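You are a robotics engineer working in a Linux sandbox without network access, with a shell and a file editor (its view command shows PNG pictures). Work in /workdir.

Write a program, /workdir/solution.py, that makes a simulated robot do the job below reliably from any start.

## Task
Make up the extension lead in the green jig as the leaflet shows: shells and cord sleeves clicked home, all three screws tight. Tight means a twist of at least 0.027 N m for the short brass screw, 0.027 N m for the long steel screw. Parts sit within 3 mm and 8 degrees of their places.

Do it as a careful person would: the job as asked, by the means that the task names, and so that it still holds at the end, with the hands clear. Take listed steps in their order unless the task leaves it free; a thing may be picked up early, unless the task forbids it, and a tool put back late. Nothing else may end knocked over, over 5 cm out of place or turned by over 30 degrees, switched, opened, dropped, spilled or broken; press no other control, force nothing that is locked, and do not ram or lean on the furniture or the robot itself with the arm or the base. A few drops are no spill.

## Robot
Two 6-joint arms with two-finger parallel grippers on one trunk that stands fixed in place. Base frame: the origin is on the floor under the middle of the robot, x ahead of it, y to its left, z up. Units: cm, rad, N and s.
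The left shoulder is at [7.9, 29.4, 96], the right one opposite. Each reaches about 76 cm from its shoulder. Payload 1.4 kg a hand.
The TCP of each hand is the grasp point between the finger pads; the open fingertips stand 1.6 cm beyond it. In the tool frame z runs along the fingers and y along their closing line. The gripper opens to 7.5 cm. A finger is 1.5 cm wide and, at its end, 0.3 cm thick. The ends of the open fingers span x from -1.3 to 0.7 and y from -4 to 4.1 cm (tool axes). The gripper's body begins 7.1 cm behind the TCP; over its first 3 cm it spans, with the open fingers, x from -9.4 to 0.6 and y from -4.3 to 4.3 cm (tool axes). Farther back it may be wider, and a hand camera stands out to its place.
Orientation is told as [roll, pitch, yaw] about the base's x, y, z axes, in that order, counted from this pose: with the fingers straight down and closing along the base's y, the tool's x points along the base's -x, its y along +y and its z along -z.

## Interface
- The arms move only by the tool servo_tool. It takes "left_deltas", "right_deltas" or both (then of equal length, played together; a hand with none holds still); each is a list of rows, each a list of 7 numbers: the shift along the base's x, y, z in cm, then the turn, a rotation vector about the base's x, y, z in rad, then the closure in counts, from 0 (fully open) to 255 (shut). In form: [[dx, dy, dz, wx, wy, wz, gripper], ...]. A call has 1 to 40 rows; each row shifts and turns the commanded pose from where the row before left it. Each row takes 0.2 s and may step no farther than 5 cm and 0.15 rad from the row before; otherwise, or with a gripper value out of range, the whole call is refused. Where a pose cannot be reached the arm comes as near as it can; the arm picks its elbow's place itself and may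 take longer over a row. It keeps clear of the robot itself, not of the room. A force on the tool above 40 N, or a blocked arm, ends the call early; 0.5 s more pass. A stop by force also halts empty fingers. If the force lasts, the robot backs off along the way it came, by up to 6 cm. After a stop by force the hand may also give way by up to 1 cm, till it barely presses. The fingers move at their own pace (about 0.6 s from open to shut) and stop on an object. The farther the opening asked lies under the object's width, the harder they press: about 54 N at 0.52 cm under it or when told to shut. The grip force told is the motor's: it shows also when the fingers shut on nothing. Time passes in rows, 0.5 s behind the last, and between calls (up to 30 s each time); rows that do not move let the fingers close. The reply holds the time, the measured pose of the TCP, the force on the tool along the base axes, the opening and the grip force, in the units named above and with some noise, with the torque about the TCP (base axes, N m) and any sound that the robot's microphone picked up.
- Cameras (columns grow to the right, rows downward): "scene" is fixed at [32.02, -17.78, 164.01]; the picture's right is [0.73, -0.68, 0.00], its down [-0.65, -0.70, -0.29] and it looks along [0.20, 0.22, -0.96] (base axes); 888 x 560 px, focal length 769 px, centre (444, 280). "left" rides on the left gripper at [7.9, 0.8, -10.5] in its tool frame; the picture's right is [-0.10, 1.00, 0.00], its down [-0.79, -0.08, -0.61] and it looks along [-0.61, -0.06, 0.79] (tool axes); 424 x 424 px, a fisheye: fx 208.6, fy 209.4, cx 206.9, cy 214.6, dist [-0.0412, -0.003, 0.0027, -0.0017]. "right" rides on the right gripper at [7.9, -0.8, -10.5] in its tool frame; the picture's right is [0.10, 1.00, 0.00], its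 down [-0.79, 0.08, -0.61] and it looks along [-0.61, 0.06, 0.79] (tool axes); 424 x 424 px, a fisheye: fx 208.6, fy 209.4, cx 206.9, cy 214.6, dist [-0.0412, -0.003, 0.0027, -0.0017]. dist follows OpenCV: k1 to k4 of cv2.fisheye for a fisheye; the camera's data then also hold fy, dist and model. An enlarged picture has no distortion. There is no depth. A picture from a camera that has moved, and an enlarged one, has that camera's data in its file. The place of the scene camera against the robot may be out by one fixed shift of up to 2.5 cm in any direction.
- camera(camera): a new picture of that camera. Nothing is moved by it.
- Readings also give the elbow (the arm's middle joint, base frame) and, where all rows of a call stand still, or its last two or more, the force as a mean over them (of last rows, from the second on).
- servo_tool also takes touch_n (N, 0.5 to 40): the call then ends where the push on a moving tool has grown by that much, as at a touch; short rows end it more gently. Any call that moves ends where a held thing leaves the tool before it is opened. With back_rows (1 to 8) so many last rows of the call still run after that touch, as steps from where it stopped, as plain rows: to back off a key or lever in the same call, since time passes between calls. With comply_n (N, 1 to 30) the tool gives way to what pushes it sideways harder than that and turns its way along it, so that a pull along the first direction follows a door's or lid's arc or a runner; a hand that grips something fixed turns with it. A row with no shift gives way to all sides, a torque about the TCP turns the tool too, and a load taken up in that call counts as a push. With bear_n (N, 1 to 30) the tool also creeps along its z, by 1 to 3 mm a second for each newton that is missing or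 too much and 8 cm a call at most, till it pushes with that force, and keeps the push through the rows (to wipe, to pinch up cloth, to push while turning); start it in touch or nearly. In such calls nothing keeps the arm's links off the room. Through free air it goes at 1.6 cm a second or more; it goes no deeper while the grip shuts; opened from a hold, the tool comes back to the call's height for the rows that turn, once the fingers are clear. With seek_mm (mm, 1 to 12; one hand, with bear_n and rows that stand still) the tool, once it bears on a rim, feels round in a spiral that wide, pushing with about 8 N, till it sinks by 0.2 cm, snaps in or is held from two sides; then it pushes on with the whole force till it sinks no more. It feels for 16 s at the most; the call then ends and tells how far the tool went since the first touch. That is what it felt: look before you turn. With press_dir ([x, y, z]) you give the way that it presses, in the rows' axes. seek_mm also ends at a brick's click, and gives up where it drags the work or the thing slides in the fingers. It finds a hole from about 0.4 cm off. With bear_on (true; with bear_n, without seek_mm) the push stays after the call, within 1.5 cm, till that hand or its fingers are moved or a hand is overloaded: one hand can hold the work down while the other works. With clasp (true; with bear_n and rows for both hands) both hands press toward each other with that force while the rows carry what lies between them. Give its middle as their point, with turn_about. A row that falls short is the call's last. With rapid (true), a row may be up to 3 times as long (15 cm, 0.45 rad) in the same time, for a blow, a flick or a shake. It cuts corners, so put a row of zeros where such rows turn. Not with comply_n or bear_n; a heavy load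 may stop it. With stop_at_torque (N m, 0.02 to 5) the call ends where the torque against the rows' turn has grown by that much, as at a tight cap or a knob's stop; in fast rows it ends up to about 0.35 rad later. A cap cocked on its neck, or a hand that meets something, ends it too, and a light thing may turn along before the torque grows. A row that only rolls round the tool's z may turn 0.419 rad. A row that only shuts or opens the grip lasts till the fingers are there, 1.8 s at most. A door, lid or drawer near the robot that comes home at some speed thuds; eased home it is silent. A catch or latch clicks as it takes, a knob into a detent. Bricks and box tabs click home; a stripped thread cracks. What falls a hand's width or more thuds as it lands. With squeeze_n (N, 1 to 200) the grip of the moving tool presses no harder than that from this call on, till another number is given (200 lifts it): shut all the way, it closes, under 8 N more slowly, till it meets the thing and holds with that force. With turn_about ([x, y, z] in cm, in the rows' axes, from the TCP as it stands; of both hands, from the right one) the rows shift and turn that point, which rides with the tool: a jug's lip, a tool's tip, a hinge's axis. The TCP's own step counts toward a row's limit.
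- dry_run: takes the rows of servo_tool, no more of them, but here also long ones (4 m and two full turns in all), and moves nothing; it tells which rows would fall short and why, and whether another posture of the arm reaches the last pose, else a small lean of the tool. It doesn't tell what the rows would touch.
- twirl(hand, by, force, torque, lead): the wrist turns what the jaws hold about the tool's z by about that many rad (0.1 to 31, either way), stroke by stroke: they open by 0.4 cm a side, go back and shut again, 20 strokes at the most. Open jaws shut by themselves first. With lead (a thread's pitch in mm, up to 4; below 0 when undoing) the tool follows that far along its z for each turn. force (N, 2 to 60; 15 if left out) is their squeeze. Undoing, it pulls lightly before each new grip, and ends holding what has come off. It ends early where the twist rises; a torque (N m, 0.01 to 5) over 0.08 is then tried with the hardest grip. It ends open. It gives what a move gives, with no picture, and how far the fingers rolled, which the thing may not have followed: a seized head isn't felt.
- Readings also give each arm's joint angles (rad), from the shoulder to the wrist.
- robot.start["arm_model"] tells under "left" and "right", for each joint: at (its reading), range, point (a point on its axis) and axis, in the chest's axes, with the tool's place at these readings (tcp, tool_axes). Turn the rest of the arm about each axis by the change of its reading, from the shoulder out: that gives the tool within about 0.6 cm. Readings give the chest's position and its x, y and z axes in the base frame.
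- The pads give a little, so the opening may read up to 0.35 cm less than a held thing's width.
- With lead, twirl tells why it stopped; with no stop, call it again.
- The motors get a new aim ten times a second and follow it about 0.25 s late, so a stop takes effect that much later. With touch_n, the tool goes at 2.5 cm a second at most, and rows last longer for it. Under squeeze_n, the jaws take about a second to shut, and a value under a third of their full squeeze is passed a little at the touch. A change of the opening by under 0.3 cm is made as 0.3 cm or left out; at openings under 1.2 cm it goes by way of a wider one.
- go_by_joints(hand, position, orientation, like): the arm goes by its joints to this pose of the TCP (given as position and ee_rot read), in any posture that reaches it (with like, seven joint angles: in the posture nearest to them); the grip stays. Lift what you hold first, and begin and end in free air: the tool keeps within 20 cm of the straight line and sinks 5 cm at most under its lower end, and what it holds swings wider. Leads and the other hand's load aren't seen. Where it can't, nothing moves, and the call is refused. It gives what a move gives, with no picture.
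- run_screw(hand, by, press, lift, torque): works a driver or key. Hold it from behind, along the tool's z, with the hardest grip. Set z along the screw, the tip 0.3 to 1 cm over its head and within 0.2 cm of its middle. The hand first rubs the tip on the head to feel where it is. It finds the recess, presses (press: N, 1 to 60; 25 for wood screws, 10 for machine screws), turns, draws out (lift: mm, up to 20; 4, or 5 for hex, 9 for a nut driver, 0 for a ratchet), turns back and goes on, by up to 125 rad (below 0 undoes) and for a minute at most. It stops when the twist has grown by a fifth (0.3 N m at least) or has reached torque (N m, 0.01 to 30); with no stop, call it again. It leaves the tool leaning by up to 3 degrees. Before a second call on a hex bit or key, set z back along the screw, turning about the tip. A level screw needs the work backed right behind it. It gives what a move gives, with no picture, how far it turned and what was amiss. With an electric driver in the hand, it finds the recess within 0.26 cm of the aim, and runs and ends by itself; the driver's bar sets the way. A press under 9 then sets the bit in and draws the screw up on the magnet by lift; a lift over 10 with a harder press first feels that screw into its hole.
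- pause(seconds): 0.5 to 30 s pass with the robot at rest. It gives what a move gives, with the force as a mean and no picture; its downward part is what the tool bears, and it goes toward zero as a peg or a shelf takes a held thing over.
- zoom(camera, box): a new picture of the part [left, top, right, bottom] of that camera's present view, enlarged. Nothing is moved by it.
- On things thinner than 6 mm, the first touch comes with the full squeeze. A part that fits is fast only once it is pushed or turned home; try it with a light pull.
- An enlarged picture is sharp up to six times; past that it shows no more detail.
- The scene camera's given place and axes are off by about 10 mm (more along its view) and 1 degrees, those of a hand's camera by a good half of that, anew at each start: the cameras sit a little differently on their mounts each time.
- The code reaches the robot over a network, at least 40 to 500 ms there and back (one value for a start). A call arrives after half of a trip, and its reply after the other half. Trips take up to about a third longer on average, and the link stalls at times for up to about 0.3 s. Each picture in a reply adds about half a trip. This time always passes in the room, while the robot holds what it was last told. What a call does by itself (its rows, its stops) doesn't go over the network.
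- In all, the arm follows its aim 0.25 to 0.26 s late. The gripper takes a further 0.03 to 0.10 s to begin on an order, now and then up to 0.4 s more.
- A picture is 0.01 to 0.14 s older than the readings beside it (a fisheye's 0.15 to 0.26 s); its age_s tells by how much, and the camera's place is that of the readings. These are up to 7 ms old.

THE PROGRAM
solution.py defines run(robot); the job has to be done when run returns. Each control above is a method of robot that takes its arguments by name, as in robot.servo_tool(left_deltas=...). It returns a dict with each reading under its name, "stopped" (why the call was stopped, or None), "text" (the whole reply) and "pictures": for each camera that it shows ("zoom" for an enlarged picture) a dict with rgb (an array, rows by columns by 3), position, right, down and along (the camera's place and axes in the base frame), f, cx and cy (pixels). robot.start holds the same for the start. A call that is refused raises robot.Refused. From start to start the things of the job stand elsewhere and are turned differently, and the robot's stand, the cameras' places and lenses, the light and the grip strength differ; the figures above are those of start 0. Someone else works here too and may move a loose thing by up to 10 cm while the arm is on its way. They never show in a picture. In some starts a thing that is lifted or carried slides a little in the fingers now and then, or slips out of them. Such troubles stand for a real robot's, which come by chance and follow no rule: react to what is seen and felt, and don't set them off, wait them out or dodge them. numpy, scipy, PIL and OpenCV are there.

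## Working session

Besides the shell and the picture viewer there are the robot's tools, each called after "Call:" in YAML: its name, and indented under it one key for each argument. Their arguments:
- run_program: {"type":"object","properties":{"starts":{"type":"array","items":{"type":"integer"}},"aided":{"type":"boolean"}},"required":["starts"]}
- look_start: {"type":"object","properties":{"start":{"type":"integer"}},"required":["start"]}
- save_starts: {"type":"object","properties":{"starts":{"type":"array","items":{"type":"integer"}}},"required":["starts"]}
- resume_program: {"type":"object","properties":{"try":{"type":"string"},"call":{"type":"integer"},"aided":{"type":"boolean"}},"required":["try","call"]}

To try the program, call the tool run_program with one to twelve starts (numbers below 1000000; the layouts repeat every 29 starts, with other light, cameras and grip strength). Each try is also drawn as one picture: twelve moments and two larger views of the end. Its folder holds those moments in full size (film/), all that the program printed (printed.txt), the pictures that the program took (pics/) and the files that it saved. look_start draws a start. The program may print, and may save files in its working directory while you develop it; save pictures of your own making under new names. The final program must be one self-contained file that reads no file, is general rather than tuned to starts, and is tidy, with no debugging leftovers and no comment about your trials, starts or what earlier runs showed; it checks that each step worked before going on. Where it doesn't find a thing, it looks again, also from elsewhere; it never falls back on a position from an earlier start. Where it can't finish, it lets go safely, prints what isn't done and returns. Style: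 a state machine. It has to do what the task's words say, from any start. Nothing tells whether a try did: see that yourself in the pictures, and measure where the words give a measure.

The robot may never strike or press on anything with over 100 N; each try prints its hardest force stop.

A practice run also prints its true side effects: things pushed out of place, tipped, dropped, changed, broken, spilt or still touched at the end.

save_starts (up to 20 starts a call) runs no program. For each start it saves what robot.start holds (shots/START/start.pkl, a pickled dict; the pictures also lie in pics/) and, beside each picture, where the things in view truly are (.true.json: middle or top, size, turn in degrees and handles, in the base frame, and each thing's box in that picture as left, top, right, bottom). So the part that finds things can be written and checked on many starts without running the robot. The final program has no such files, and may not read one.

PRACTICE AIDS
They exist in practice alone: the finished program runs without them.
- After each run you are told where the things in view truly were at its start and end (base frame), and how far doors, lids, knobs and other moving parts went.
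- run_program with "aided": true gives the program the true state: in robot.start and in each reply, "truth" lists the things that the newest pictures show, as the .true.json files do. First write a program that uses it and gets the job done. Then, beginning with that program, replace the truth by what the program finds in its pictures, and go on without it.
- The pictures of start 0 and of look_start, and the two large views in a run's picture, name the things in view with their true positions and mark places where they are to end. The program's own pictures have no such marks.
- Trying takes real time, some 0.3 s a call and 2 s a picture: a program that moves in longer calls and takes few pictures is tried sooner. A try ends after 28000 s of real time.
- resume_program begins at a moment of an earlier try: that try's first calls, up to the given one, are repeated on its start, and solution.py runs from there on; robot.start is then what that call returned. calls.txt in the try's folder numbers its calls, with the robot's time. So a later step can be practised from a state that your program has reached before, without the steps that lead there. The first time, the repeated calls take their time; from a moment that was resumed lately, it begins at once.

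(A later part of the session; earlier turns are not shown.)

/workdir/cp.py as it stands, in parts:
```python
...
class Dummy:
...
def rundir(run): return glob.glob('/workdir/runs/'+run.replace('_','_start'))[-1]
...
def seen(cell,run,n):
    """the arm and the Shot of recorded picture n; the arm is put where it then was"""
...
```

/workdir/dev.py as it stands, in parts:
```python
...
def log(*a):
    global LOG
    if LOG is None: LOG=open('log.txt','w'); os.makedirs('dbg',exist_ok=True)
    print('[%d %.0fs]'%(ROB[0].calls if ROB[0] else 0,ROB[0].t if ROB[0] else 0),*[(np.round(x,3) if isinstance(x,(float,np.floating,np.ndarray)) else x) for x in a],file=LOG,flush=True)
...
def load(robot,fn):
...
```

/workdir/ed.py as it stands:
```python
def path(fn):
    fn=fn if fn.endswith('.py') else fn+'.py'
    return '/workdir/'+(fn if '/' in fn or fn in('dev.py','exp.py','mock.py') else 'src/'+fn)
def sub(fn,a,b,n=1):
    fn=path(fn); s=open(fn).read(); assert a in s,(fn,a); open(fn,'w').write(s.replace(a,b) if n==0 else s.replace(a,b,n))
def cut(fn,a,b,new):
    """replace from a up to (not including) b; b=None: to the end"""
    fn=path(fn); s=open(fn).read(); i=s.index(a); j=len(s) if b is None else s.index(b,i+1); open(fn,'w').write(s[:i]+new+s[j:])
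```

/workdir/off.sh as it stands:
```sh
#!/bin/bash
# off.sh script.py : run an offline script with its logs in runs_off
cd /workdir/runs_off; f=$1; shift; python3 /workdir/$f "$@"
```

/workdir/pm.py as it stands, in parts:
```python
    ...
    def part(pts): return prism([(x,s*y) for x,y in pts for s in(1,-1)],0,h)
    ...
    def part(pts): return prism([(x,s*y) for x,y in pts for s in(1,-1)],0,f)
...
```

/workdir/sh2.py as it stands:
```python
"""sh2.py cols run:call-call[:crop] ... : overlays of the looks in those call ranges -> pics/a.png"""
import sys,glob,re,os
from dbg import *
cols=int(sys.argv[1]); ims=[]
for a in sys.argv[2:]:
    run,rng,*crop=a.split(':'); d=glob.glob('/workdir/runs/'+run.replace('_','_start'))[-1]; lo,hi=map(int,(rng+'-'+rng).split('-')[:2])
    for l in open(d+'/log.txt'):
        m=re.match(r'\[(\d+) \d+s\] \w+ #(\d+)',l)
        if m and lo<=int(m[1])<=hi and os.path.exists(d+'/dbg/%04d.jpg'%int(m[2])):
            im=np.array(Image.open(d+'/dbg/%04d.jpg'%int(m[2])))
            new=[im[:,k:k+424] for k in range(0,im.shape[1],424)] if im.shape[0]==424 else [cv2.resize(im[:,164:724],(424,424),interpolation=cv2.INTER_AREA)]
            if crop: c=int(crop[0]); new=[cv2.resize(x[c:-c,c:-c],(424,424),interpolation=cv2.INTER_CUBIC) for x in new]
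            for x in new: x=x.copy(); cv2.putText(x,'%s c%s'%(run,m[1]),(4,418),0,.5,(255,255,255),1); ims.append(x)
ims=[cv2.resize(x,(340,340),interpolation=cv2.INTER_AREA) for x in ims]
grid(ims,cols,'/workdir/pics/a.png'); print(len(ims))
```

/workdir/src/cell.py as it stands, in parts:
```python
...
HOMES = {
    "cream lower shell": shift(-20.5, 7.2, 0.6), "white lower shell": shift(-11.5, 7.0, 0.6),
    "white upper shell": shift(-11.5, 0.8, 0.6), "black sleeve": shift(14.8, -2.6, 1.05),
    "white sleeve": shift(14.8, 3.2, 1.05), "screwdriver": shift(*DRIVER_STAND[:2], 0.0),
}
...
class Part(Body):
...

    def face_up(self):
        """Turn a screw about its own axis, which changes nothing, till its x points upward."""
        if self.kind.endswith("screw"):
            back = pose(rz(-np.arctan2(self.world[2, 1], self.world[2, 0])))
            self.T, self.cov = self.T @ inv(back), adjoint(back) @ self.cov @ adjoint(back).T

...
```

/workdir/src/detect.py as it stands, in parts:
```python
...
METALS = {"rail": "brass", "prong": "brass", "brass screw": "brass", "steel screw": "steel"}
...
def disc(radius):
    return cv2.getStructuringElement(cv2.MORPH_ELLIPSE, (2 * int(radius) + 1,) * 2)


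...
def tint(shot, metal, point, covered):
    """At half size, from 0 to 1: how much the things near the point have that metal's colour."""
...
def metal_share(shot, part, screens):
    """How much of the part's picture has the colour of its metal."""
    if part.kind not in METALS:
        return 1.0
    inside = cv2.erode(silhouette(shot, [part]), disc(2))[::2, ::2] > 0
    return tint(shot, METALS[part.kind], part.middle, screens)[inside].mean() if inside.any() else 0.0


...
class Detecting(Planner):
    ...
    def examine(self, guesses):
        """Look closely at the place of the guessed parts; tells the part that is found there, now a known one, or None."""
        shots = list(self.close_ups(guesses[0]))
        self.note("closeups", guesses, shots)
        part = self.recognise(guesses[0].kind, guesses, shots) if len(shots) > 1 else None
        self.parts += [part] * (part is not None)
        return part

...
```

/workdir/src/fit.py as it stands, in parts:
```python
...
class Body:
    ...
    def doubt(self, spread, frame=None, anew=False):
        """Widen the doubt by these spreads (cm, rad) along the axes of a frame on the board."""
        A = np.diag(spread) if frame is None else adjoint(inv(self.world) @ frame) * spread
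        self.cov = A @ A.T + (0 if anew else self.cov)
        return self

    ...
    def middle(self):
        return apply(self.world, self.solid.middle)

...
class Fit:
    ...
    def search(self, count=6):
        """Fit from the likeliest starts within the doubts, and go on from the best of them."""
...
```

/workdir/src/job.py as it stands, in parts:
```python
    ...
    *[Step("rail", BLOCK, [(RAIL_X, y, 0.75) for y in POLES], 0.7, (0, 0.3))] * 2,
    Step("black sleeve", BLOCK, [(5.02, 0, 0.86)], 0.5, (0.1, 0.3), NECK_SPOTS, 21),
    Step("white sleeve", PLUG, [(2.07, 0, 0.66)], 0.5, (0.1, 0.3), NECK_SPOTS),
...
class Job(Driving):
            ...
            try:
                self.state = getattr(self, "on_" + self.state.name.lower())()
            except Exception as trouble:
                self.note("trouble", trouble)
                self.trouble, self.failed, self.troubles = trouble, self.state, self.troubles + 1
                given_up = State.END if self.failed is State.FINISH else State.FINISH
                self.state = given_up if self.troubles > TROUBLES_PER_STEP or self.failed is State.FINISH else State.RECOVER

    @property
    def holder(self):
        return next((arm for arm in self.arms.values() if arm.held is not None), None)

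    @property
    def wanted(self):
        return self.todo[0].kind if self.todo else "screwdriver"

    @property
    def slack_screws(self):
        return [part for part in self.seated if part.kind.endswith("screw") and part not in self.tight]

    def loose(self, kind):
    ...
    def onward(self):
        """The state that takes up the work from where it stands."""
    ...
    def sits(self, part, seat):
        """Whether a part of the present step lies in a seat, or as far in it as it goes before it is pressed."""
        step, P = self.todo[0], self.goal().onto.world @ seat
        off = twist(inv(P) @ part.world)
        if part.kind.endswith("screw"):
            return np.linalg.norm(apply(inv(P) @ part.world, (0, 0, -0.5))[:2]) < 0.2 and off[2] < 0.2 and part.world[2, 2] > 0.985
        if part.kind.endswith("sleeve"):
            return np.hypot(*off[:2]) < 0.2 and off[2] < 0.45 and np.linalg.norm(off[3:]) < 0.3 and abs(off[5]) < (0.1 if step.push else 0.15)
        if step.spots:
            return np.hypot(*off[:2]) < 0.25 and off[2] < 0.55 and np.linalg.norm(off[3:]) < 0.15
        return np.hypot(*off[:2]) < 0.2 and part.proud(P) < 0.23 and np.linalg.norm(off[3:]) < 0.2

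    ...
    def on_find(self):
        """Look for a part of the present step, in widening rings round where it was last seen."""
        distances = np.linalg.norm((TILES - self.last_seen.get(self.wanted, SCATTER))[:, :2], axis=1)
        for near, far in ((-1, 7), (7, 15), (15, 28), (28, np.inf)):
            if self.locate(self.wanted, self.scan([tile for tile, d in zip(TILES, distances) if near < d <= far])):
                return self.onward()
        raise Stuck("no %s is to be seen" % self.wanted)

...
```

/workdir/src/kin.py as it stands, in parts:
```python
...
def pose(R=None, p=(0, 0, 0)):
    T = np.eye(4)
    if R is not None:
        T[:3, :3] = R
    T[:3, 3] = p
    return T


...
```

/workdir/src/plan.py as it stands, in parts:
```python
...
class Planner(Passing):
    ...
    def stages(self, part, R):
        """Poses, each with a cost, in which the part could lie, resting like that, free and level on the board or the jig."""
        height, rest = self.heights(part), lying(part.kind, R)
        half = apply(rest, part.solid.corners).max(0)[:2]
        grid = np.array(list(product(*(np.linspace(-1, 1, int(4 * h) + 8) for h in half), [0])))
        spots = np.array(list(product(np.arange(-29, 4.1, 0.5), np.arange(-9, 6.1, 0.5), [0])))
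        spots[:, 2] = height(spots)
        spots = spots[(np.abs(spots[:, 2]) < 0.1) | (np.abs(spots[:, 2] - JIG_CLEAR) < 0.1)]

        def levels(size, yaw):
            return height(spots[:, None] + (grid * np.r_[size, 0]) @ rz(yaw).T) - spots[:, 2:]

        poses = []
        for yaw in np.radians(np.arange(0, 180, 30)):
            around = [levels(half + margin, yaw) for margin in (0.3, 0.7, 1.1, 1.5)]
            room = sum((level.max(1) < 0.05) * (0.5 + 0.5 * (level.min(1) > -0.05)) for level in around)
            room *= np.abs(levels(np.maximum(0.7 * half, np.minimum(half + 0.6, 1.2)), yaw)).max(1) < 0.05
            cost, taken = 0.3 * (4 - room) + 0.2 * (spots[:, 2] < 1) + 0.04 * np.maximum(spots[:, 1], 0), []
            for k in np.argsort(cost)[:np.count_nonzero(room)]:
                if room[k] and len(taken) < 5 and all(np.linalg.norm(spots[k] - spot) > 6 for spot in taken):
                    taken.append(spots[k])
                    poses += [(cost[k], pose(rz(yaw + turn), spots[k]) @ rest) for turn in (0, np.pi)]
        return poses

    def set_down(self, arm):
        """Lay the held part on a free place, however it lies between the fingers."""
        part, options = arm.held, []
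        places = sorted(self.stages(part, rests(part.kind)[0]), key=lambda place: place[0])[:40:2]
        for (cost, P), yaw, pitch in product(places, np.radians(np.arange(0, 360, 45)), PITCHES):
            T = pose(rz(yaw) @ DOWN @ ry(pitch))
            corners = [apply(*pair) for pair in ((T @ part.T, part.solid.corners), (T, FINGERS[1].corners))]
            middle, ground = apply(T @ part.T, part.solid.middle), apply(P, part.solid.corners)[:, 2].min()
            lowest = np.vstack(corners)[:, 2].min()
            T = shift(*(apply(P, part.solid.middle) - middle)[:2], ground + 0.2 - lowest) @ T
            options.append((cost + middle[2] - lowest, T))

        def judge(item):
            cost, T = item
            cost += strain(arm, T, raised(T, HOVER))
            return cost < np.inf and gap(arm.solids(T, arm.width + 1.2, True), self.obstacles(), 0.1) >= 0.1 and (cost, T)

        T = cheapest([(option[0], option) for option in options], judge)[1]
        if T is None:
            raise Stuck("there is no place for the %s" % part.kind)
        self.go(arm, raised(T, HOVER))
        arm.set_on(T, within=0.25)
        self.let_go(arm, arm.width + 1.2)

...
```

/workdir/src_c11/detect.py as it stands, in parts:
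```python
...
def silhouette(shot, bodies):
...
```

```bash
cd /workdir; sed -n 1,274p src/detect.py
```

```text
from plan import *

# ---------------------------------------------------------------- finding loose parts in a picture

METALS = {"rail": "brass", "prong": "brass", "brass screw": "brass", "steel screw": "steel"}
EVIDENCE = {"rail": 35, "prong": 32, "brass screw": 16, "steel screw": 14}
WOOD, PAD = (0.16, 0.32), 110


def disc(radius):
    return cv2.getStructuringElement(cv2.MORPH_ELLIPSE, (2 * int(radius) + 1,) * 2)


def bins(normals):
    return np.round(np.arctan2(normals[:, 1], normals[:, 0]) / np.pi * 8).astype(int) % 8


def strange_edges(shot, outlined, covered):
    """At half size, for each of eight directions: the edges of the picture that no known thing accounts for."""
    known = np.zeros((8, *shot.rgb.shape[:2]), np.uint8)
    for body in outlined:
        e = Edges(shot, body, outlined + covered, 3000)
        u, v = np.round(e.pixels).astype(int).T
        for k in (-1, 0, 1):
            known[(bins(e.normals) + k) % 8, v, u] = 1
    hidden = cv2.dilate(silhouette(shot, covered), disc(3))
    planes = [np.where(cv2.dilate(mask, disc(3)) | hidden, 0.03, plane) for mask, plane in zip(known, edge_planes(shot.image, 2 * EDGE_CONTRAST ** 2))]
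    return [np.sqrt(cv2.GaussianBlur(plane, (0, 0), 2.0)[::2, ::2]) for plane in planes]


def tint(shot, metal, point, covered):
    """At half size, from 0 to 1: how much the things near the point have that metal's colour."""
    red, yellow = np.moveaxis(chroma(cv2.GaussianBlur(shot.image, (0, 0), 0.8)[::2, ::2]) - shot.cast - WOOD, 2, 0)
    if metal == "brass":
        plane = np.minimum(yellow - red - 0.02, 1.5 * yellow) / 0.13
    else:
        scale = shot.f / np.linalg.norm(point - shot.camera.world[:3, 3]) / 2
        thin = cv2.morphologyEx(red, cv2.MORPH_BLACKHAT, disc(0.7 * scale))
        plane = np.minimum(np.minimum(thin - 0.025, 0.03 - red), -0.05 - yellow) / 0.07
    return np.where(cv2.dilate(silhouette(shot, covered), disc(2))[::2, ::2], 0, np.tanh(np.maximum(plane, 0))).astype(np.float32)


def core(solid):
    """Steps from the solid's middle along its length, with weights: positive inside it, negative just past its ends."""
    half = np.eye(3)[np.argmax(solid.high - solid.low)] * (solid.high - solid.middle)
    shares = np.r_[np.linspace(-0.85, 0.85, 12), np.outer(1 + np.array([0.3, 0.6]) / half.max(), (1, -1)).ravel()]
    return np.outer(shares, half), np.where(np.abs(shares) < 1, 1 / 12, -0.17)


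def template(shot, solid, T, count=70):
    """Points of the solid's picture about its middle's, each with a map's number and a weight: edges, then inside and outside."""
    eye = apply(inv(T), shot.camera.world[:3, 3])
    index = solid.facing(eye)
    index = index[np.linspace(0, len(index) - 1, min(len(index), 2 * count)).astype(int)]
    index = index[~solid.hides(eye, solid.points[index])]
    points, middle = apply(T, solid.points[index]), shot.project(apply(T, solid.middle))
    pixels = shot.project(points)
    t = shot.project(points + 0.01 * solid.tangents[index] @ T[:3, :3].T) - pixels
    weights = np.linalg.norm(t, axis=1) * solid.weights[index]
    ray = eye - solid.points[index]
    weights *= np.where(((ray * solid.n1[index]).sum(1) > 0) == ((ray * solid.n2[index]).sum(1) > 0), 0.4, 1)
    steps, signs = core(solid)
    return [(pixels - middle, bins(np.c_[-t[:, 1], t[:, 0]]), weights / weights.sum()),
            (shot.project(apply(T, solid.middle + steps)) - middle, np.full(len(steps), 8), signs)]


def matches(shot, maps, kind, tile, span, count):
    """The best few (score, pixel of the middle, rotation) for a kind of part within a span (cm) of the tile's middle."""
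    solid = SOLIDS[kind]
    corners = shot.project(tile + box(-span, span, -span, span, 0, 0)) / 2
    low, high = (np.clip(c, 0, len(maps[0])).astype(int) for c in (corners.min(0), corners.max(0)))
    maps = np.pad(maps, ((0, 0), (PAD, PAD), (PAD, PAD)), constant_values=0.15)
    steps = int(2 * np.pi * solid.radius / 0.3)
    best, which, tried = np.zeros((high - low)[::-1], np.float32), np.zeros((high - low)[::-1], int), []
    if not best.size:
        return []

    def summed(offsets, numbers, weights):
        score = np.zeros_like(best)
        for (u, v), k, w in zip(np.clip(np.round(offsets / 2), -PAD, PAD).astype(int) + low + PAD, numbers, weights):
            cv2.scaleAdd(maps[k, v:v + best.shape[0], u:u + best.shape[1]], w, score, score)
        return score

    for R, yaw in product(rests(kind), np.arange(steps) * 2 * np.pi / steps):
        edges, inside = template(shot, solid, pose(rz(yaw), tile) @ lying(kind, R))
        score = summed(*edges) * (np.maximum(summed(*inside), 0) + 0.05 if kind in METALS else 1)
        which[score > best] = len(tried)
        np.maximum(best, score, out=best)
        tried.append(rz(yaw) @ R)
    peaks = np.argwhere(best >= cv2.dilate(best, np.ones((13, 13), np.uint8)))
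    peaks = sorted(map(tuple, peaks), key=lambda p: -best[p])[:count]
    return [(float(best[p]), 2.0 * (low + p[::-1]), tried[which[p]]) for p in peaks]


def metal_share(shot, part, screens):
    """How much of the part's picture has the colour of its metal."""
    if part.kind not in METALS:
        return 1.0
    inside = cv2.erode(silhouette(shot, [part]), disc(2))[::2, ::2] > 0
    return tint(shot, METALS[part.kind], part.middle, screens)[inside].mean() if inside.any() else 0.0


def unlike(kind, turns):
    """Those of the turns that differ for a part of this kind."""
    return [A for k, A in enumerate(turns) if not any(np.allclose(A, B @ S[:3, :3]) for B in turns[:k] for S in likenesses(kind))]


def propped_guesses(kind, R, point, shots, screens):
    """The ways in which a metal part could lie along the line in space that has its colour in all the pictures."""
    solid, random = SOLIDS[kind], np.random.default_rng(0)
    planes = [cv2.GaussianBlur(tint(shot, METALS[kind], point, screens), (0, 0), 3) for shot in shots]
    steps, weights = core(solid)
    mean, spread = np.r_[point, R @ unit(steps[0])], np.array([0.5, 0.5, 0.5, 0.25, 0.25, 0.4])
    for _ in range(8):
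        lines = mean + spread * random.normal(size=(1500, 6))
        points = lines[:, None, :3] + (steps @ unit(steps[0]))[:, None] * unit(lines[:, None, 3:])
        score = sum(shot.sample(shot.project(points) / 2, plane) @ weights for shot, plane in zip(shots, planes))
        best = lines[np.argsort(-score)[:80]]
        best[:, 3:] = unit(best[:, 3:])
        mean, spread = best.mean(0), best.std(0)
    frame = rz(np.arctan2(mean[4], mean[3])) @ ry(-np.arcsin(unit(mean[3:])[2]))
    along = np.eye(3) if steps[0, 0] else ry(np.pi / 2)
    turns = [frame @ rz(flip) @ rx(roll) @ along for flip, roll in product((0, np.pi), np.arange(8) * np.pi / 4)]
    return [Part(kind, pose(turn, mean[:3] - turn @ solid.middle)).doubt((0.15, 0.12, 0.12, 0.25, 0.1, 0.1), pose(frame, mean[:3]))
            for turn in unlike(kind, turns)]


class Detecting(Planner):
    def resting(self, kind, R, point, ray, height):
        """A part, turned like that, on the line of sight through the point, with the doubt that the ground there leaves."""
        solid = SOLIDS[kind]
        rest = lying(kind, R)
        under = apply(rest, solid.outline[::len(solid.outline) // 60]) * (1.1, 1.1, 0)
        lift, low, high = apply(rest, solid.middle)[2], 0.0, 0.0
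        for _ in range(3):
            middle = point + ray * ((low + high) / 2 + lift - point[2]) / ray[2]
            levels = height(middle + under)
            low, high = levels.min(), levels.max()
        part = Part(kind, shift(*middle - (0, 0, lift)) @ rest)
        step = 0.4 * (high - low)
        tilt = 0.03 + min(step / solid.radius, 0.25)
        part.doubt((0.2, 0.2, 0.04, tilt, tilt, 0.05 + 0.1 / solid.radius), pose(None, middle))
        return part.doubt((0, 0, step, 0, 0, 0), pose(rot(np.cross(UP, -ray)), middle))

    def masks(self, kind):
        """The known parts whose own colour or edges could be taken for a part of that kind."""
        lying_about = [b for b in self.parts if all(arm.held is not b for arm in self.arms.values())]
        return [b for b in lying_about if b.solid.brass or METALS.get(kind) == "steel" or b.parent is not self.jig and "upper" not in b.kind]

    def clues(self, kind, shots):
        """Guesses (rotation, point, line of sight) at where a part of that kind lies, the likeliest first."""
        found, height = [], self.heights()
        for tile, shot in shots:
            covered = self.masks(kind) + shot.hands
            plane = tint(shot, METALS.get(kind), tile, covered)
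            if kind not in METALS or cv2.blur(plane, (4, 4)).max() > 0.4:
                maps = strange_edges(shot, [b for b in self.obstacles(self.room, self.jig_slab) if b not in covered], covered) + [plane]
                for score, pixel, R in matches(shot, maps, kind, tile, TILE / 2 + 0.3, 3):
                    ray = unit(shot.rays(pixel))
                    point = self.resting(kind, R, shot.on_level(pixel, 0), ray, height).middle
                    if point[1] > TABLE_EDGE - 0.5 and score > (0.12 if kind in METALS else 0.33):
                        refuted = sum(old == kind and np.linalg.norm(point - place) < 0.8 for old, place in self.false_leads)
                        found.append((score * 0.4 ** refuted, R, point, ray))
        self.note("clues", kind, [(int(100 * c[0]), *map(int, c[2][:2])) for c in sorted(found, key=lambda clue: -clue[0])[:6]])
        return [clue[1:] for clue in sorted(found, key=lambda clue: -clue[0])]

    def close_ups(self, part):
        """Pictures of a part's place from near by: from above, and from two other sides."""
        rays, point = [], part.middle
        points = apply(part.world, part.solid.outline[::len(part.solid.outline) // 20]) + 0.15 * UP
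        for _ in range(3):
            views = [(*self.vantage(arm, point, 16 + part.solid.radius, rays, points=points), arm) for arm in self.arms.values() if arm.held is None]
            _, T, arm = min(views, key=lambda view: view[0] + 0.3 * (np.abs(view[2].q - PARKED).max() < 0.1))
            if T is None:
                return
            arm.grip(OPEN)
            self.go(arm, T)
            self.look(arm, np.clip(point, (-35, -9, 0), (35, 9, 0)), 9)
            rays.append(unit(point - arm.camera.world[:3, 3]))
            yield self.still(arm, point, part.solid.radius + 1.4)

    def best_pose(self, guesses, shots):
        """The evidence for the best of the guessed parts, and that part, fitted to the pictures."""
        cameras = [shot.camera for shot in shots[1:]]

        def views(part):
            return [(shot, [part], self.obstacles(self.room, self.jig_slab) + shot.hands) for shot in shots]

        tried = []
        for part in guesses:
            whole = Fit(views(part), [part] + cameras)
            fit = Fit(views(part)[:1], [part]).search(3).keep()
            tried.append((fit.evidence() - 0.4 * fit.u @ fit.u, part, whole))
        best = []
        for _, part, whole in sorted(tried, key=lambda t: -t[0])[:4]:
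            for view in views(part)[1:]:
                part.cov = part.cov * 3
                Fit([view], [part, view[0].camera]).search(3).keep()
            whole.adopt().solve((2.5, 1.6, 1.0))
            best.append((whole.evidence() - 0.4 * whole.u @ whole.u, part, whole, whole.u))
            whole.undo()
            for camera, root in zip(cameras, whole.roots[1:]):
                camera.cov = root @ root.T
        evidence, part, whole, u = max(best, key=lambda t: t[0])
        whole.set(u)
        self.note("examined", self.arms["left"], whole, [int(t[0]) for t in best])
        T = part.T
        whole.undo()
        part.T = T
        part.doubt((0.08, 0.08, 0.06, 0.05, 0.05, 0.03), pose(None, part.middle), anew=True)
        return evidence / len(shots), part

    def level_guesses(self, kind, R, point, ray):
        """The ways in which a part could lie level at a clue, along the line that the clue's rotation gives it."""
        height = self.heights()
        yaw = next(np.arctan2(*(R @ rest.T)[1::-1, 0]) for rest in rests(kind) if (R @ rest.T)[2, 2] > 0.999)
        return [self.resting(kind, turn, point, ray, height)
                for turn in unlike(kind, [rz(yaw + flip) @ rest for rest, flip in product(rests(kind), (0, np.pi))])]

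    def recognise(self, kind, guesses, shots):
        """The part, as one of the guesses has it or propped up there, if the close pictures bear that out; else None."""
        screens, found, line = self.masks(kind), [(0, None)], (guesses[0].T[:3, :3], guesses[0].middle)
        for propped in (False, True)[:1 + (kind in METALS)]:
            evidence, part = self.best_pose(propped_guesses(kind, *line, shots, screens) if propped else guesses, shots)
            colour = np.mean([metal_share(shot, part, screens) for shot in shots])
            self.note("found", kind, evidence, colour, twist(part.T))
            if colour > 0.3:
                found.append((evidence / EVIDENCE.get(kind, 50), part))
            if colour < 0.1 or found[-1][0] > 0.7:
                break
        evidence, part = max(found, key=lambda f: f[0])
        return part if evidence > 0.35 else None

    def examine(self, guesses):
        """Look closely at the place of the guessed parts; tells the part that is found there, now a known one, or None."""
        shots = list(self.close_ups(guesses[0]))
        self.note("closeups", guesses, shots)
        part = self.recognise(guesses[0].kind, guesses, shots) if len(shots) > 1 else None
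        self.parts += [part] * (part is not None)
        return part

    def forget(self, part):
        part.attach(None)
        self.parts.remove(part)
        self.last_seen[part.kind] = part.middle * (1, 1, 0)

    def seek(self, part):
        """Look for a part that has been moved, round the place where it was thought to be."""
        self.forget(part)
        self.locate(part.kind, self.scan([self.last_seen[part.kind]]))

    def revisit(self, part, *poses):
        """Look closely at a part that may have been disturbed, or lie in one of the poses; seek it if it does not."""
        self.forget(part)
        guesses = [Part(part.kind, T) for T in (part.T, *poses)]
        for guess in guesses:
            guess.doubt((0.2, 0.2, 0.1, 0.08, 0.08, 0.1), pose(None, guess.middle))
        if self.examine(guesses) is None:
            self.locate(part.kind, self.scan([self.last_seen[part.kind]]))

    def locate(self, kind, shots, count=1):
        """Add up to that many parts of the kind to the known ones, by the clues in the pictures."""
        found, tried = [], []
        for R, point, ray in self.clues(kind, shots) if count > 0 else ():
            if len(found) == count or len(tried) > count + 5:
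                break
            if all(np.linalg.norm(point - old) > 0.8 for old in tried) and all(b.solid.distance(apply(inv(b.T), [point]))[0] > 0.35 for b in found):
                tried.append(point)
                part = self.examine(self.level_guesses(kind, R, point, ray))
                if part is None:
                    self.false_leads.append((kind, point))
                else:
                    found.append(part)
        return found
```

```bash
cd /workdir; for a in "29 1440 1875" "42 940 1314" "48 740 1029"; do set -- $a; echo "## $1"; awk -v a=$2 -v b=$3 '{n=substr($1,2)+0} n>=a && n<=b' runs/080_start$1/log.txt | grep -E "==|trouble|TRUE|clues|found|STOP|SOUND" | sed -E 's/ +/ /g; s/\[ /[/g; s/ [0-9]+s\]/]/; s/black sleeve//' | cut -c1-110 | head -17; done; python3 sh2.py 5 080_29:1470-1500 080_42:1003-1030 080_48:796-860
```

```text
## 29
[1443] found  19.372 1.0 [14.262 4.901 0.434 0.035 -0.108 -0.07 ]
[1443] == PICK  real 3786 cpu 590
[1443] == FREE  real 3788 cpu 591
[1479] trouble the  is not where it was
[1479] == RECOVER  real 3886 cpu 608
[1508] found  -21.036 1.0 [-2.874 2.001 2.443 0.129 -0.135 -0.23 ]
[1512] clues  [(42, -2, 6)]
[1526] found  -8.464 1.0 [-1.982 5.633 0.493 -0.05 -0.033 -0.491]
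[1526] == PICK  real 3984 cpu 622
[1526] == FIND  real 3984 cpu 622
[1534] clues  [(16, -1, 6)]
[1547] found  -8.969 1.0 [-2.093 6.18 0.417 -0.035 -0.018 2.558]
[1571] clues  [(44, 0, 8), (40, 8, -12), (40, -4, 17), (39, 0, 21), (39, -3, -12), (38, 0, 4)]
[1585] found  -5.382 1.0 [1.171 8.741 0.496 -0.071 0.056 0.311]
[1598] found  -8.716 1.0 [9.034 -13.294 -0.544 0.023 -0.007 0.03 ]
[1611] found  -13.363 1.0 [-3.284 -13.117 -0.598 0.008 0.007 0.003]
[1623] found  -1.191 1.0 [-0.357 4.104 1.742 0.076 -0.297 2.608]
## 42
[954] trouble the  does not click
[954] == RECOVER  real 2786 cpu 425
[966] found  22.417 1.0 [4.858 -5.733 2.291 0.043 -0. 0.071]
[966] == PICK  real 2834 cpu 433
[985] == ROUTE  real 2912 cpu 448
[985] == LAY  real 2913 cpu 448
[1006] trouble the  is not where it was
[1006] == RECOVER  real 3034 cpu 467
[1020] found  -24.066 1.0 [-3.018 0.526 2.232 -0.12 -0.071 -3.127]
[1024] clues  [(35, -1, 1)]
[1036] found  16.088 1.0 [-1.313 1.178 2.167 -0.226 -0.305 2.359]
[1036] == PICK  real 3141 cpu 486
[1036] == FIND  real 3141 cpu 486
[1041] clues  [(36, 0, -7), (36, 0, -7), (34, 0, 1), (33, -5, 15), (14, -1, 1)]
[1053] found  -7.716 1.0 [-0.409 -7.541 1.925 0.448 -0.12 -0.268]
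[1065] found  -11.063 1.0 [-0.257 1.76 2.651 -0.137 -0.298 1.993]
[1077] found  14.689 1.0 [-1.28 1.192 2.229 -0.229 -0.288 2.357]
## 48
[752] found  34.4 1.0 [15.086 -2.637 1.062 0.006 -0.008 0.001]
[752] == PICK  real 3078 cpu 520
[755] trouble the arms are in each other's way
[755] == RECOVER  real 3199 cpu 548
[768] found  33.896 1.0 [15.083 -2.636 1.062 0.005 -0.009 0.002]
[768] == PICK  real 3232 cpu 554
[771] trouble the arms are in each other's way
[771] == RECOVER  real 3335 cpu 581
[784] found  34.674 1.0 [15.1 -2.611 1.076 0.008 0.004 -0. ]
[784] == PICK  real 3361 cpu 587
[787] trouble the arms are in each other's way
[787] == RECOVER  real 3444 cpu 615
[800] found  34.227 1.0 [15.081 -2.64 1.053 0.003 -0.01 0.001]
[800] == PICK  real 3462 cpu 620
[803] trouble the arms are in each other's way
[803] == RECOVER  real 3522 cpu 646
[816] found  35.539 1.0 [15.081 -2.639 1.064 0.007 0.004 0. ]
38
```

View /workdir/pics/a.png

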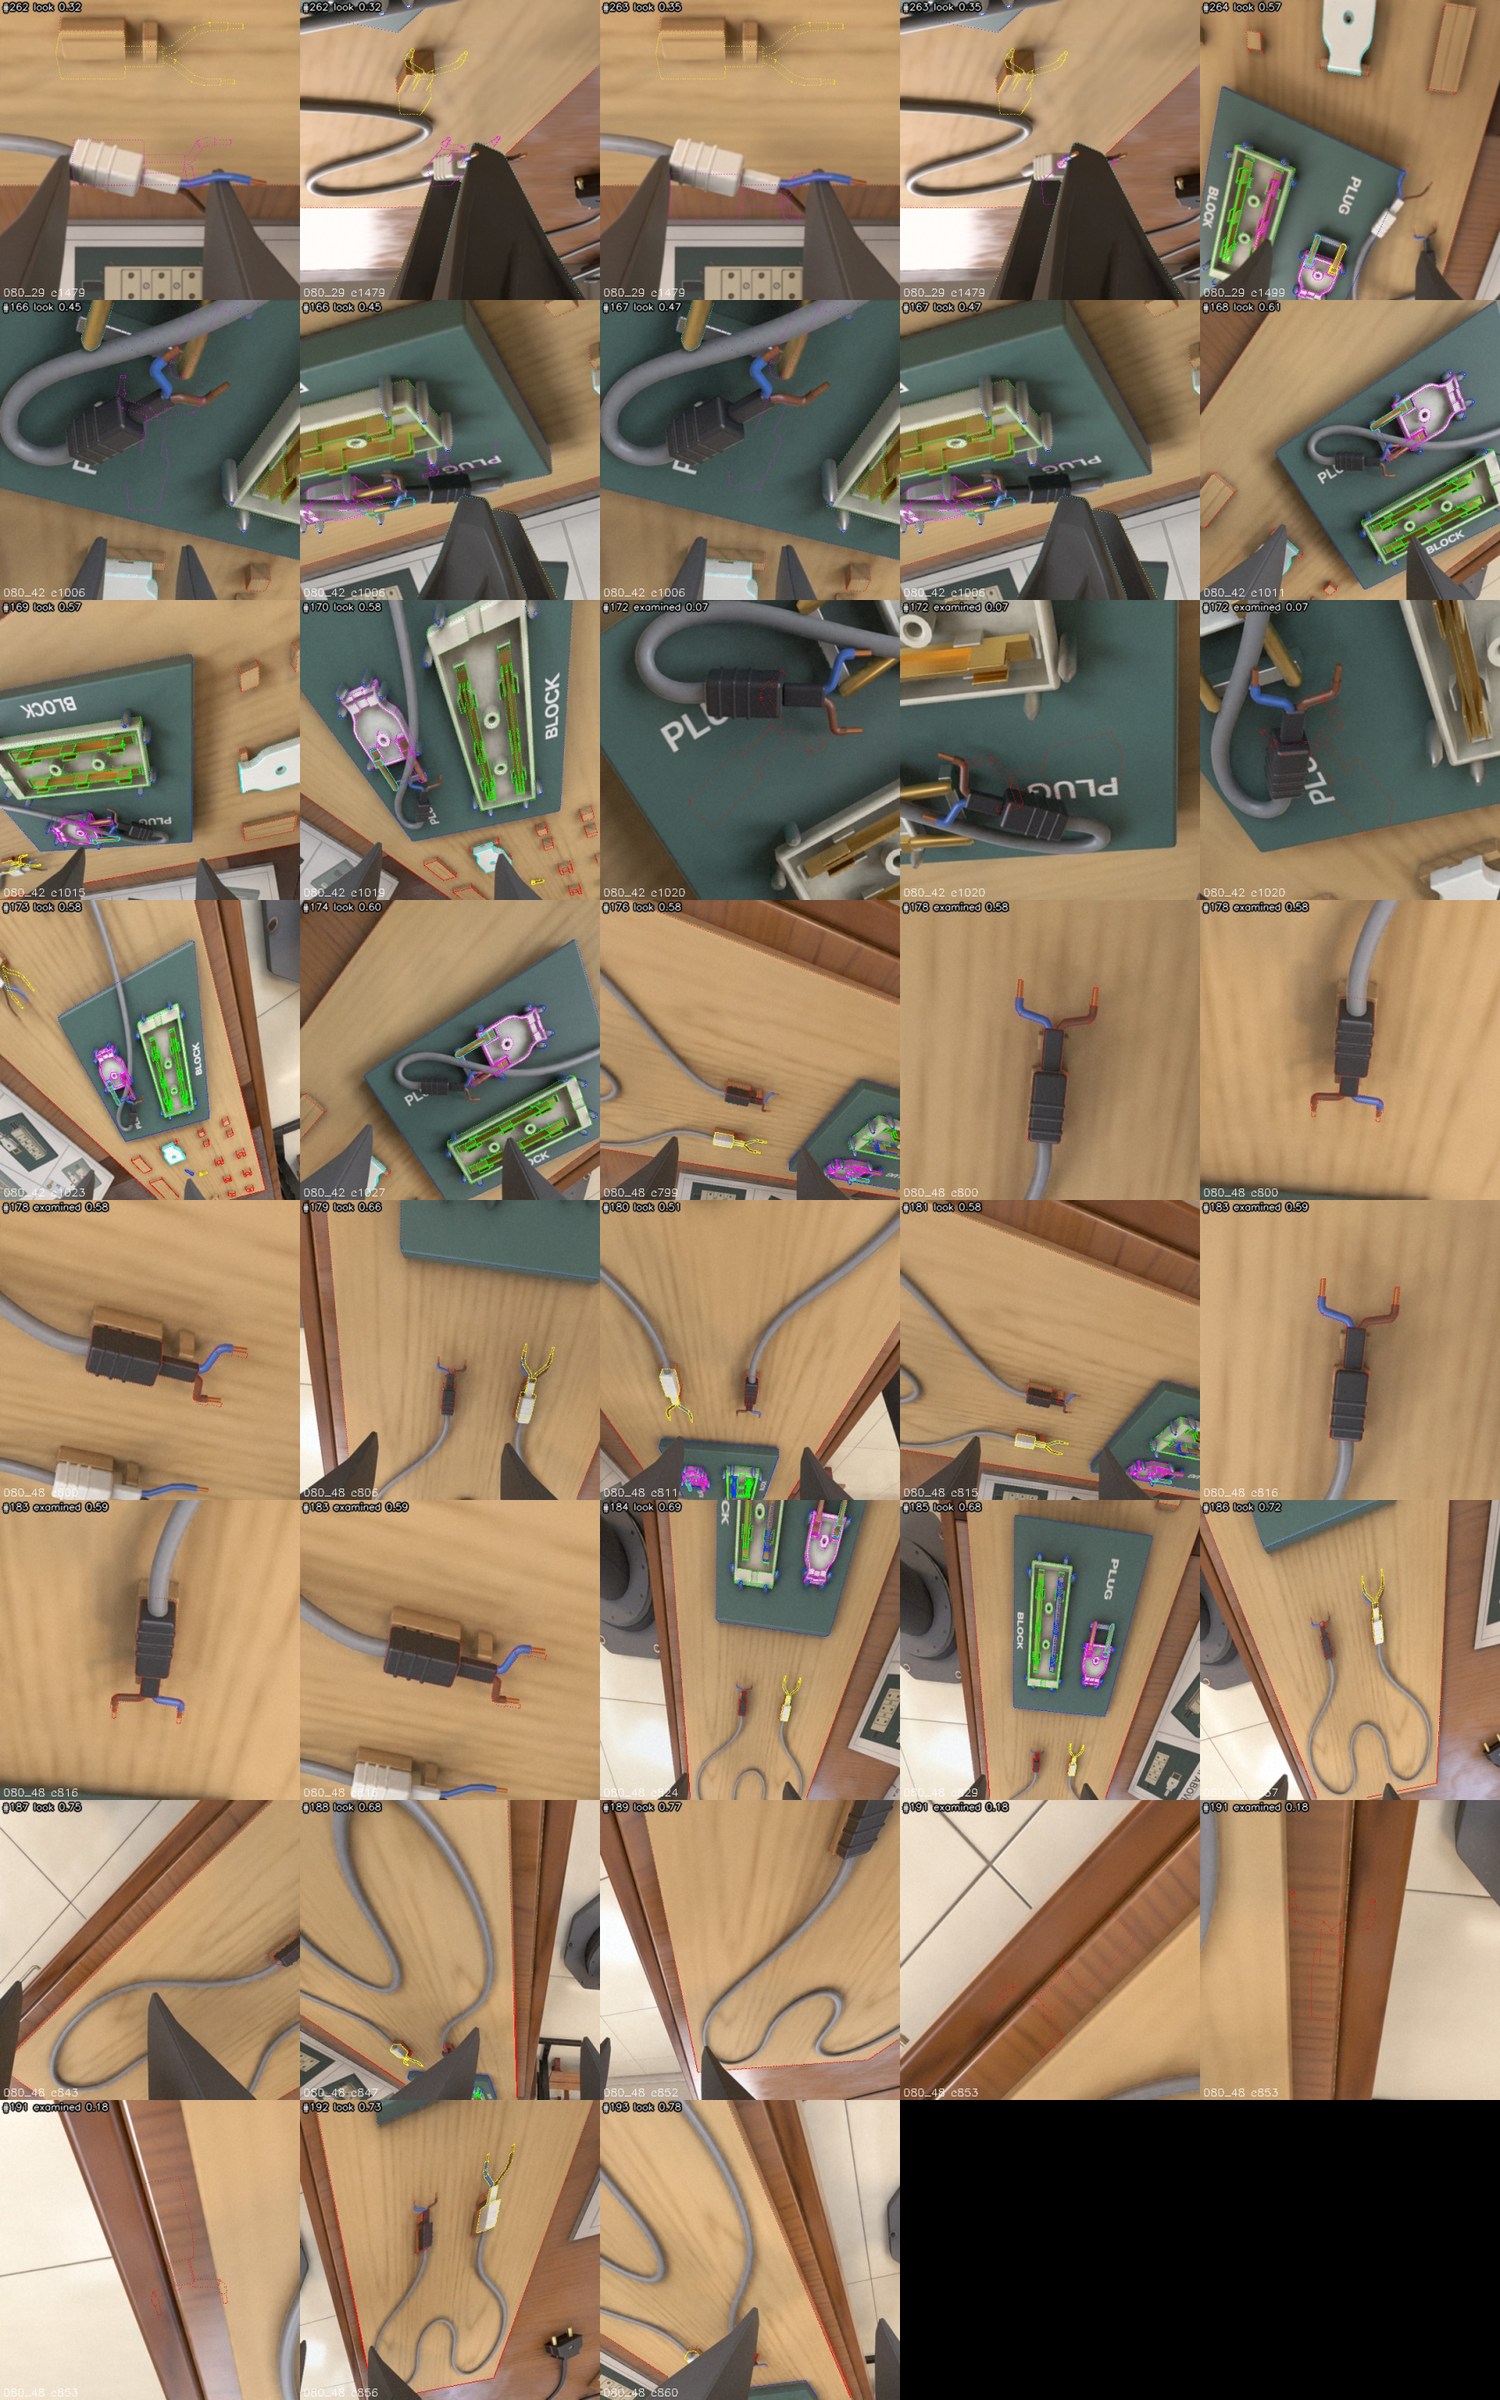

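```bash
cd /workdir; python3 - <<'EOF'
from ed import *
sub('plan.py','''        spots = np.array(list(product(np.arange(-29, 4.1, 0.5), np.arange(-9, 6.1, 0.5), [0])))
''','''        spots = np.array(list(product(np.arange(*(9, 20) if part.corded else (-29, 4.1), 0.5), np.arange(-9, 6.1, 0.5), [0])))
''')
sub('plan.py','''        for yaw in np.radians(np.arange(0, 180, 30)):
            around''','''        for yaw in np.radians(np.arange(0, 1 if part.corded else 180, 30)):
            around''')
sub('plan.py','''for turn in (0, np.pi)]
        return poses''','''for turn in (0, np.pi)]
        return [(cost, P) for cost, P in poses if P[0, 0] > 0.5 or not part.corded]''')
sub('plan.py','''            options.append((cost + middle[2] - lowest, T))
''','''            if (T @ part.T)[0, 0] > 0.6 or not part.corded:
                options.append((cost + middle[2] - lowest, T))
''')
sub('cell.py','''    def face_up(self):''','''    @property
    def corded(self):
        return self.kind.endswith("sleeve")

    def face_up(self):''')
sub('job.py','''        if part.kind.endswith("sleeve"):
            return np.hypot''','''        if part.corded:
            return np.hypot''')
sub('detect.py','''EVIDENCE = {"rail": 35, "prong": 32, "brass screw": 16, "steel screw": 14}''','''EVIDENCE = {"rail": 35, "prong": 32, "brass screw": 16, "steel screw": 14, "black sleeve": 30, "white sleeve": 30}''')
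sub('detect.py','''def metal_share(shot, part, screens):
    """How much of the part's picture has the colour of its metal."""
    if part.kind not in METALS:
        return 1.0
    inside = cv2.erode(silhouette(shot, [part]), disc(2))[::2, ::2] > 0
    return tint(shot, METALS[part.kind], part.middle, screens)[inside].mean() if inside.any() else 0.0
''','''def colour_share(shot, part, screens):
    """How much of the part's picture has the colour that it should have."""
    inside = cv2.erode(silhouette(shot, [part]), disc(2))[::2, ::2] > 0
    if not inside.any():
        return 0.0
    if part.kind in METALS:
        return tint(shot, METALS[part.kind], part.middle, screens)[inside].mean()
    return np.mean((shot.image[::2, ::2][inside].max(1) < 90) == part.kind.startswith("black")) ** 2
''')
sub('detect.py','''metal_share(shot, part, screens) for''','''colour_share(shot, part, screens) for''')
sub('job.py','''        """Look for a part of the present step, in widening rings round where it was last seen."""
''','''        """Look for a part of the present step: on its rest, then in widening rings round where it was last seen."""
        if self.wanted in HOMES and self.examine([Part(self.wanted, HOMES[self.wanted]).doubt((0.2, 0.2, 0.1, 0.03, 0.03, 0.1))]):
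            return self.onward()
''')
EOF
cat dbg.py | head -40; cat cp.py; df -h /workdir | tail -1; du -sh runs/080_start62/*/ ; ls runs/080_start62/pics | head -3; sed -n 140,173p src/parts.py | tail -26
```

```text
import sys; sys.path.insert(0,'/workdir/src')
from hand import *
import pickle,json,glob,time
from PIL import Image
np.set_printoptions(precision=3,suppress=True,linewidth=170)
COL=[(255,0,0),(0,60,255),(0,255,0),(255,0,255),(0,255,255),(255,255,0)]
def overlay(shot,bodies,screens=None,scale=1,gamma=.8,label=None):
    im=cv2.resize(np.ascontiguousarray(shot.rgb),None,fx=scale,fy=scale,interpolation=cv2.INTER_CUBIC); im=(255*(im/255.)**gamma).astype(np.uint8)
    for k,b in enumerate(bodies):
        if b.solid is None or not len(b.solid.points): continue
        for p in (Edges(shot,b,bodies if screens is None else screens,1500).pixels+.5)*scale-.5:
            x,y=int(round(p[0])),int(round(p[1]))
            if 0<=x<im.shape[1] and 0<=y<im.shape[0]: im[y,x]=COL[k%6]
    if label: cv2.putText(im,label,(3,14),0,.45,(0,0,0),3,cv2.LINE_AA); cv2.putText(im,label,(3,14),0,.45,(255,255,255),1,cv2.LINE_AA)
    return im
def grid(ims,cols,fn):
    h=max(i.shape[0] for i in ims); w=max(i.shape[1] for i in ims)
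    W=np.zeros((h*((len(ims)+cols-1)//cols),w*cols,3),np.uint8)
    for k,i in enumerate(ims): W[k//cols*h:k//cols*h+i.shape[0],k%cols*w:k%cols*w+i.shape[1]]=i
    Image.fromarray(W).save(fn)
def load_pic(fn):
    d=json.load(open(fn[:-4]+'.json')); d['rgb']=np.array(Image.open(fn).convert('RGB'))
    return d
def tw(T): t=twist(T); return np.r_[t[:3],np.degrees(t[3:])].round(2)
"""offline: cell=cp('071_33',410) loads the checkpoint at or before that call"""
from exp import *
import re
class Dummy:
    start={}; Refused=Exception
def cp(run,call=10**6):
    d=glob.glob('/workdir/runs/'+run.replace('_','_start'))[-1]
    n=max(c for c in (int(re.search(r'cp_(\d+)',f)[1]) for f in glob.glob(d+'/cp_[0-9]*.pkl')) if c<=call)
    cell=load(Dummy(),d+'/cp_%d.pkl'%n)
    for k,v in DEFAULTS.items(): cell.__dict__.setdefault(k,v() if callable(v) else v)
    for a in cell.arms.values():
        if 'cast' not in a.__dict__: a.cast=CAST.get((run,a.side),(a.wood if a.wood is not None else np.array([.26,.4]))-(0.16,0.32))
    return cell
CAST={('071_34','left'):np.array([.19,.11]),('071_34','right'):np.array([.21,.14])}
DEFAULTS=dict(dragged=lambda:np.zeros(3),heard=0,jammed=False,false_leads=list,unregistered=list,unlearnt=list,unsurveyed=list,overview=list)
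import json
def rundir(run): return glob.glob('/workdir/runs/'+run.replace('_','_start'))[-1]
@cache
def files(run):
    fs=sorted(int(os.path.basename(f).split('_')[0]) for f in glob.glob(rundir(run)+'/pics/*_zoom.png'))
    cs=[int(l.split()[0]) for l in open(rundir(run)+'/calls.txt') if l.strip().endswith('zoom')]
    assert len(fs)<=len(cs),(len(fs),len(cs))
    return dict(zip(cs,fs))
def pic(run,n):
    f=rundir(run)+'/pics/%03d_zoom'%files(run)[n]; p=json.load(open(f+'.json')); p['rgb']=np.array(Image.open(f+'.png').convert('RGB')); return p
def piclist(run,lo=0,hi=10**6): return sorted(n for n in files(run) if lo<=n<=hi)
@cache
def trace(run):
    rows=[]
    for l in open(rundir(run)+'/trace.txt'):
        m=re.match(r'(\d+) (\w) n.*\| at +(\S+) +(\S+) +(\S+) w(\S+)',l)
        if m: rows.append((int(m[1]),m[2],np.array([float(m[k]) for k in (3,4,5)]),float(m[6])))
    return rows
def seen(cell,run,n):
    """the arm and the Shot of recorded picture n; the arm is put where it then was"""
    p=pic(run,n); opts=[]
    for arm in cell.arms.values():
        rows=[r for r in trace(run) if r[0]<n and r[1]==arm.side[0]]
        read=camera_pose(p)@inv(arm.told_mount); q=inverse(arm.side,read)
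        if rows and q is not None: opts.append((np.linalg.norm(apply(arm.pose_at(q),(0,0,TIP_Z))-rows[-1][2]),arm.side,read,rows[-1][3]))
    _,side,read,w=min(opts,key=lambda o:o[0]); arm=cell.arms[side]; arm.width=w
    for b,s in zip(arm.fingers,(1,-1)): b.T=shift(0,s*w/2,0)
    arm.moved_to(read)
    return arm,Shot(p,Body(np.eye(4),None,arm.camera).doubt((0.01,0.01,0.08,0.001,0.001,0.001)),arm.cast)
def calls(run,pat): return [int(l[1:].split()[0]) for l in open(rundir(run)+'/log.txt') if re.search(pat,l)]
/dev/vda        252G   19G   63G  23% /
226M	runs/080_start62/dbg/
3.7M	runs/080_start62/film/
155M	runs/080_start62/pics/
000_left.json
000_left.png
000_right.json
    SOLIDS[name].brass = True
SIDE, OVER = rx(np.pi / 2), rx(np.pi)
RESTS = {
    "prong": (ry(-0.16), SIDE, SIDE.T, OVER), "rail": (np.eye(3), SIDE, OVER), "cream upper shell": (np.eye(3), OVER),
    "steel screw": (ry(0.085 - np.pi / 2),), "brass screw": (ry(0.115 - np.pi / 2),),
}


def rests(kind):
    """The turns in which a part can lie on a level place."""
    return RESTS.get(kind, (np.eye(3),))


def lying(kind, R):
    """The pose of a part, turned like that, that lies on a level place with its middle over the origin."""
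    solid = SOLIDS[kind]
    return pose(R, -np.r_[(R @ solid.middle)[:2], (solid.corners @ R[2]).min()])


def spins(count):
    return [pose(rz(2 * np.pi * k / count)) for k in range(count)]


def likenesses(kind):
    """The turns that leave a part as it was."""
    return spins(2 if kind == "rail" else 8 if "screw" in kind and kind != "screwdriver" else 1)
```

```bash
cd /workdir; python3 - <<'EOF'
from ed import *
sub('detect.py','''    return np.mean((shot.image[::2, ::2][inside].max(1) < 90) == part.kind.startswith("black")) ** 2
''','''    dark = np.median(shot.image[::2, ::2][inside]) < 100
    return float(dark == part.kind.startswith("black") or not part.corded)
''')
EOF
cat > t24.py <<'EOF'
from cp import *
for run in ('080_29','080_42','080_48','080_59','080_60','080_64'):
    d=rundir(run); L=open(d+'/log.txt').read().split('\n'); n=0
    for i,l in enumerate(L):
        m=re.search(r'found black sleeve (\d+\.\d+)',l)
        if m and n<3:
            k=next(re.search(r'closeups #(\d+)',x)[1] for x in L[i::-1] if 'closeups' in x); n+=1
            cell,guesses,shots=load(Dummy(),d+'/dbg/cu%04d.pkl'%int(k))
            v=np.array(re.search(r'\[([^\]]*)\]$',l)[1].split(),float); p=Part('black sleeve',pose(rot(v[3:]),v[:3]))
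            print(run,l[:6],m[1],[int(np.median(s.image[cv2.erode(silhouette(s,[p]),disc(2))>0])) for s in shots])
EOF
./off.sh t24.py
cat > t25.py <<'EOF'
import glob,re,collections
tot=collections.Counter(); cnt=collections.Counter(); real=collections.Counter()
for f in glob.glob('runs/080_*/log.txt')+glob.glob('runs/071_start39/log.txt'):
    ev=[(m[1],float(m[2]),float(m[3])) for m in re.finditer(r'== (\w+) .*?real (\d+) cpu (\d+)',open(f).read())]
    for a,b in zip(ev[:-1],ev[1:]): tot[a[0]]+=b[2]-a[2]; cnt[a[0]]+=1; real[a[0]]+=b[1]-a[1]
for k,v in tot.most_common(): print(k,cnt[k],'cpu %.0f avg %.1f real avg %.0f'%(v,v/cnt[k],real[k]/cnt[k]))
EOF
python3 t25.py; nproc; lscpu | grep -E "Thread|Model name"
```

```text
080_29 [1052  23.598 [49, 65, 47]
080_29 [1093  20.743 [52, 52, 51]
080_29 [1261  18.331 [46, 55, 43]
080_42 [966 1 22.417 [41, 47, 39]
080_42 [1036  16.088 [30, 30, 43]
080_42 [1077  14.689 [34, 45, 42]
080_48 [704 1 35.743 [49, 56, 48]
080_48 [720 1 34.844 [50, 48, 53]
080_48 [736 1 34.907 [45, 54, 49]
080_59 [967 1 22.78 [57, 43, 47]
080_59 [1127  26.017 [58, 46, 45]
080_59 [1278  24.709 [49, 41, 49]
080_60 [1004  28.076 [49, 49, 46]
080_60 [1179  28.537 [51, 49, 43]
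080_60 [1342  28.395 [48, 44, 43]
080_64 [831 1 27.59 [50, 52, 47]
080_64 [961 2 27.947 [48, 46, 51]
080_64 [1115  29.978 [58, 47, 52]
PICK 212 cpu 3051 avg 14.4 real avg 70
SEAT 116 cpu 1168 avg 10.1 real avg 60
SURVEY 61 cpu 1159 avg 19.0 real avg 119
RECOVER 135 cpu 716 avg 5.3 real avg 28
ROUTE 148 cpu 612 avg 4.1 real avg 19
PRESS 66 cpu 432 avg 6.5 real avg 76
PASS 16 cpu 279 avg 17.4 real avg 96
LEARN 24 cpu 264 avg 11.0 real avg 69
TIGHTEN 6 cpu 248 avg 41.3 real avg 370
LAY 16 cpu 233 avg 14.6 real avg 85
FREE 15 cpu 213 avg 14.2 real avg 97
DRAG 32 cpu 121 avg 3.8 real avg 26
REGISTER 24 cpu 108 avg 4.5 real avg 27
FETCH 6 cpu 93 avg 15.5 real avg 30
FIND 2 cpu 68 avg 34.0 real avg 140
STOW 2 cpu 29 avg 14.5 real avg 69
NEXT 195 cpu 3 avg 0.0 real avg 0
CHECK 115 cpu 1 avg 0.0 real avg 0
2bash: lscpu: command not found
```

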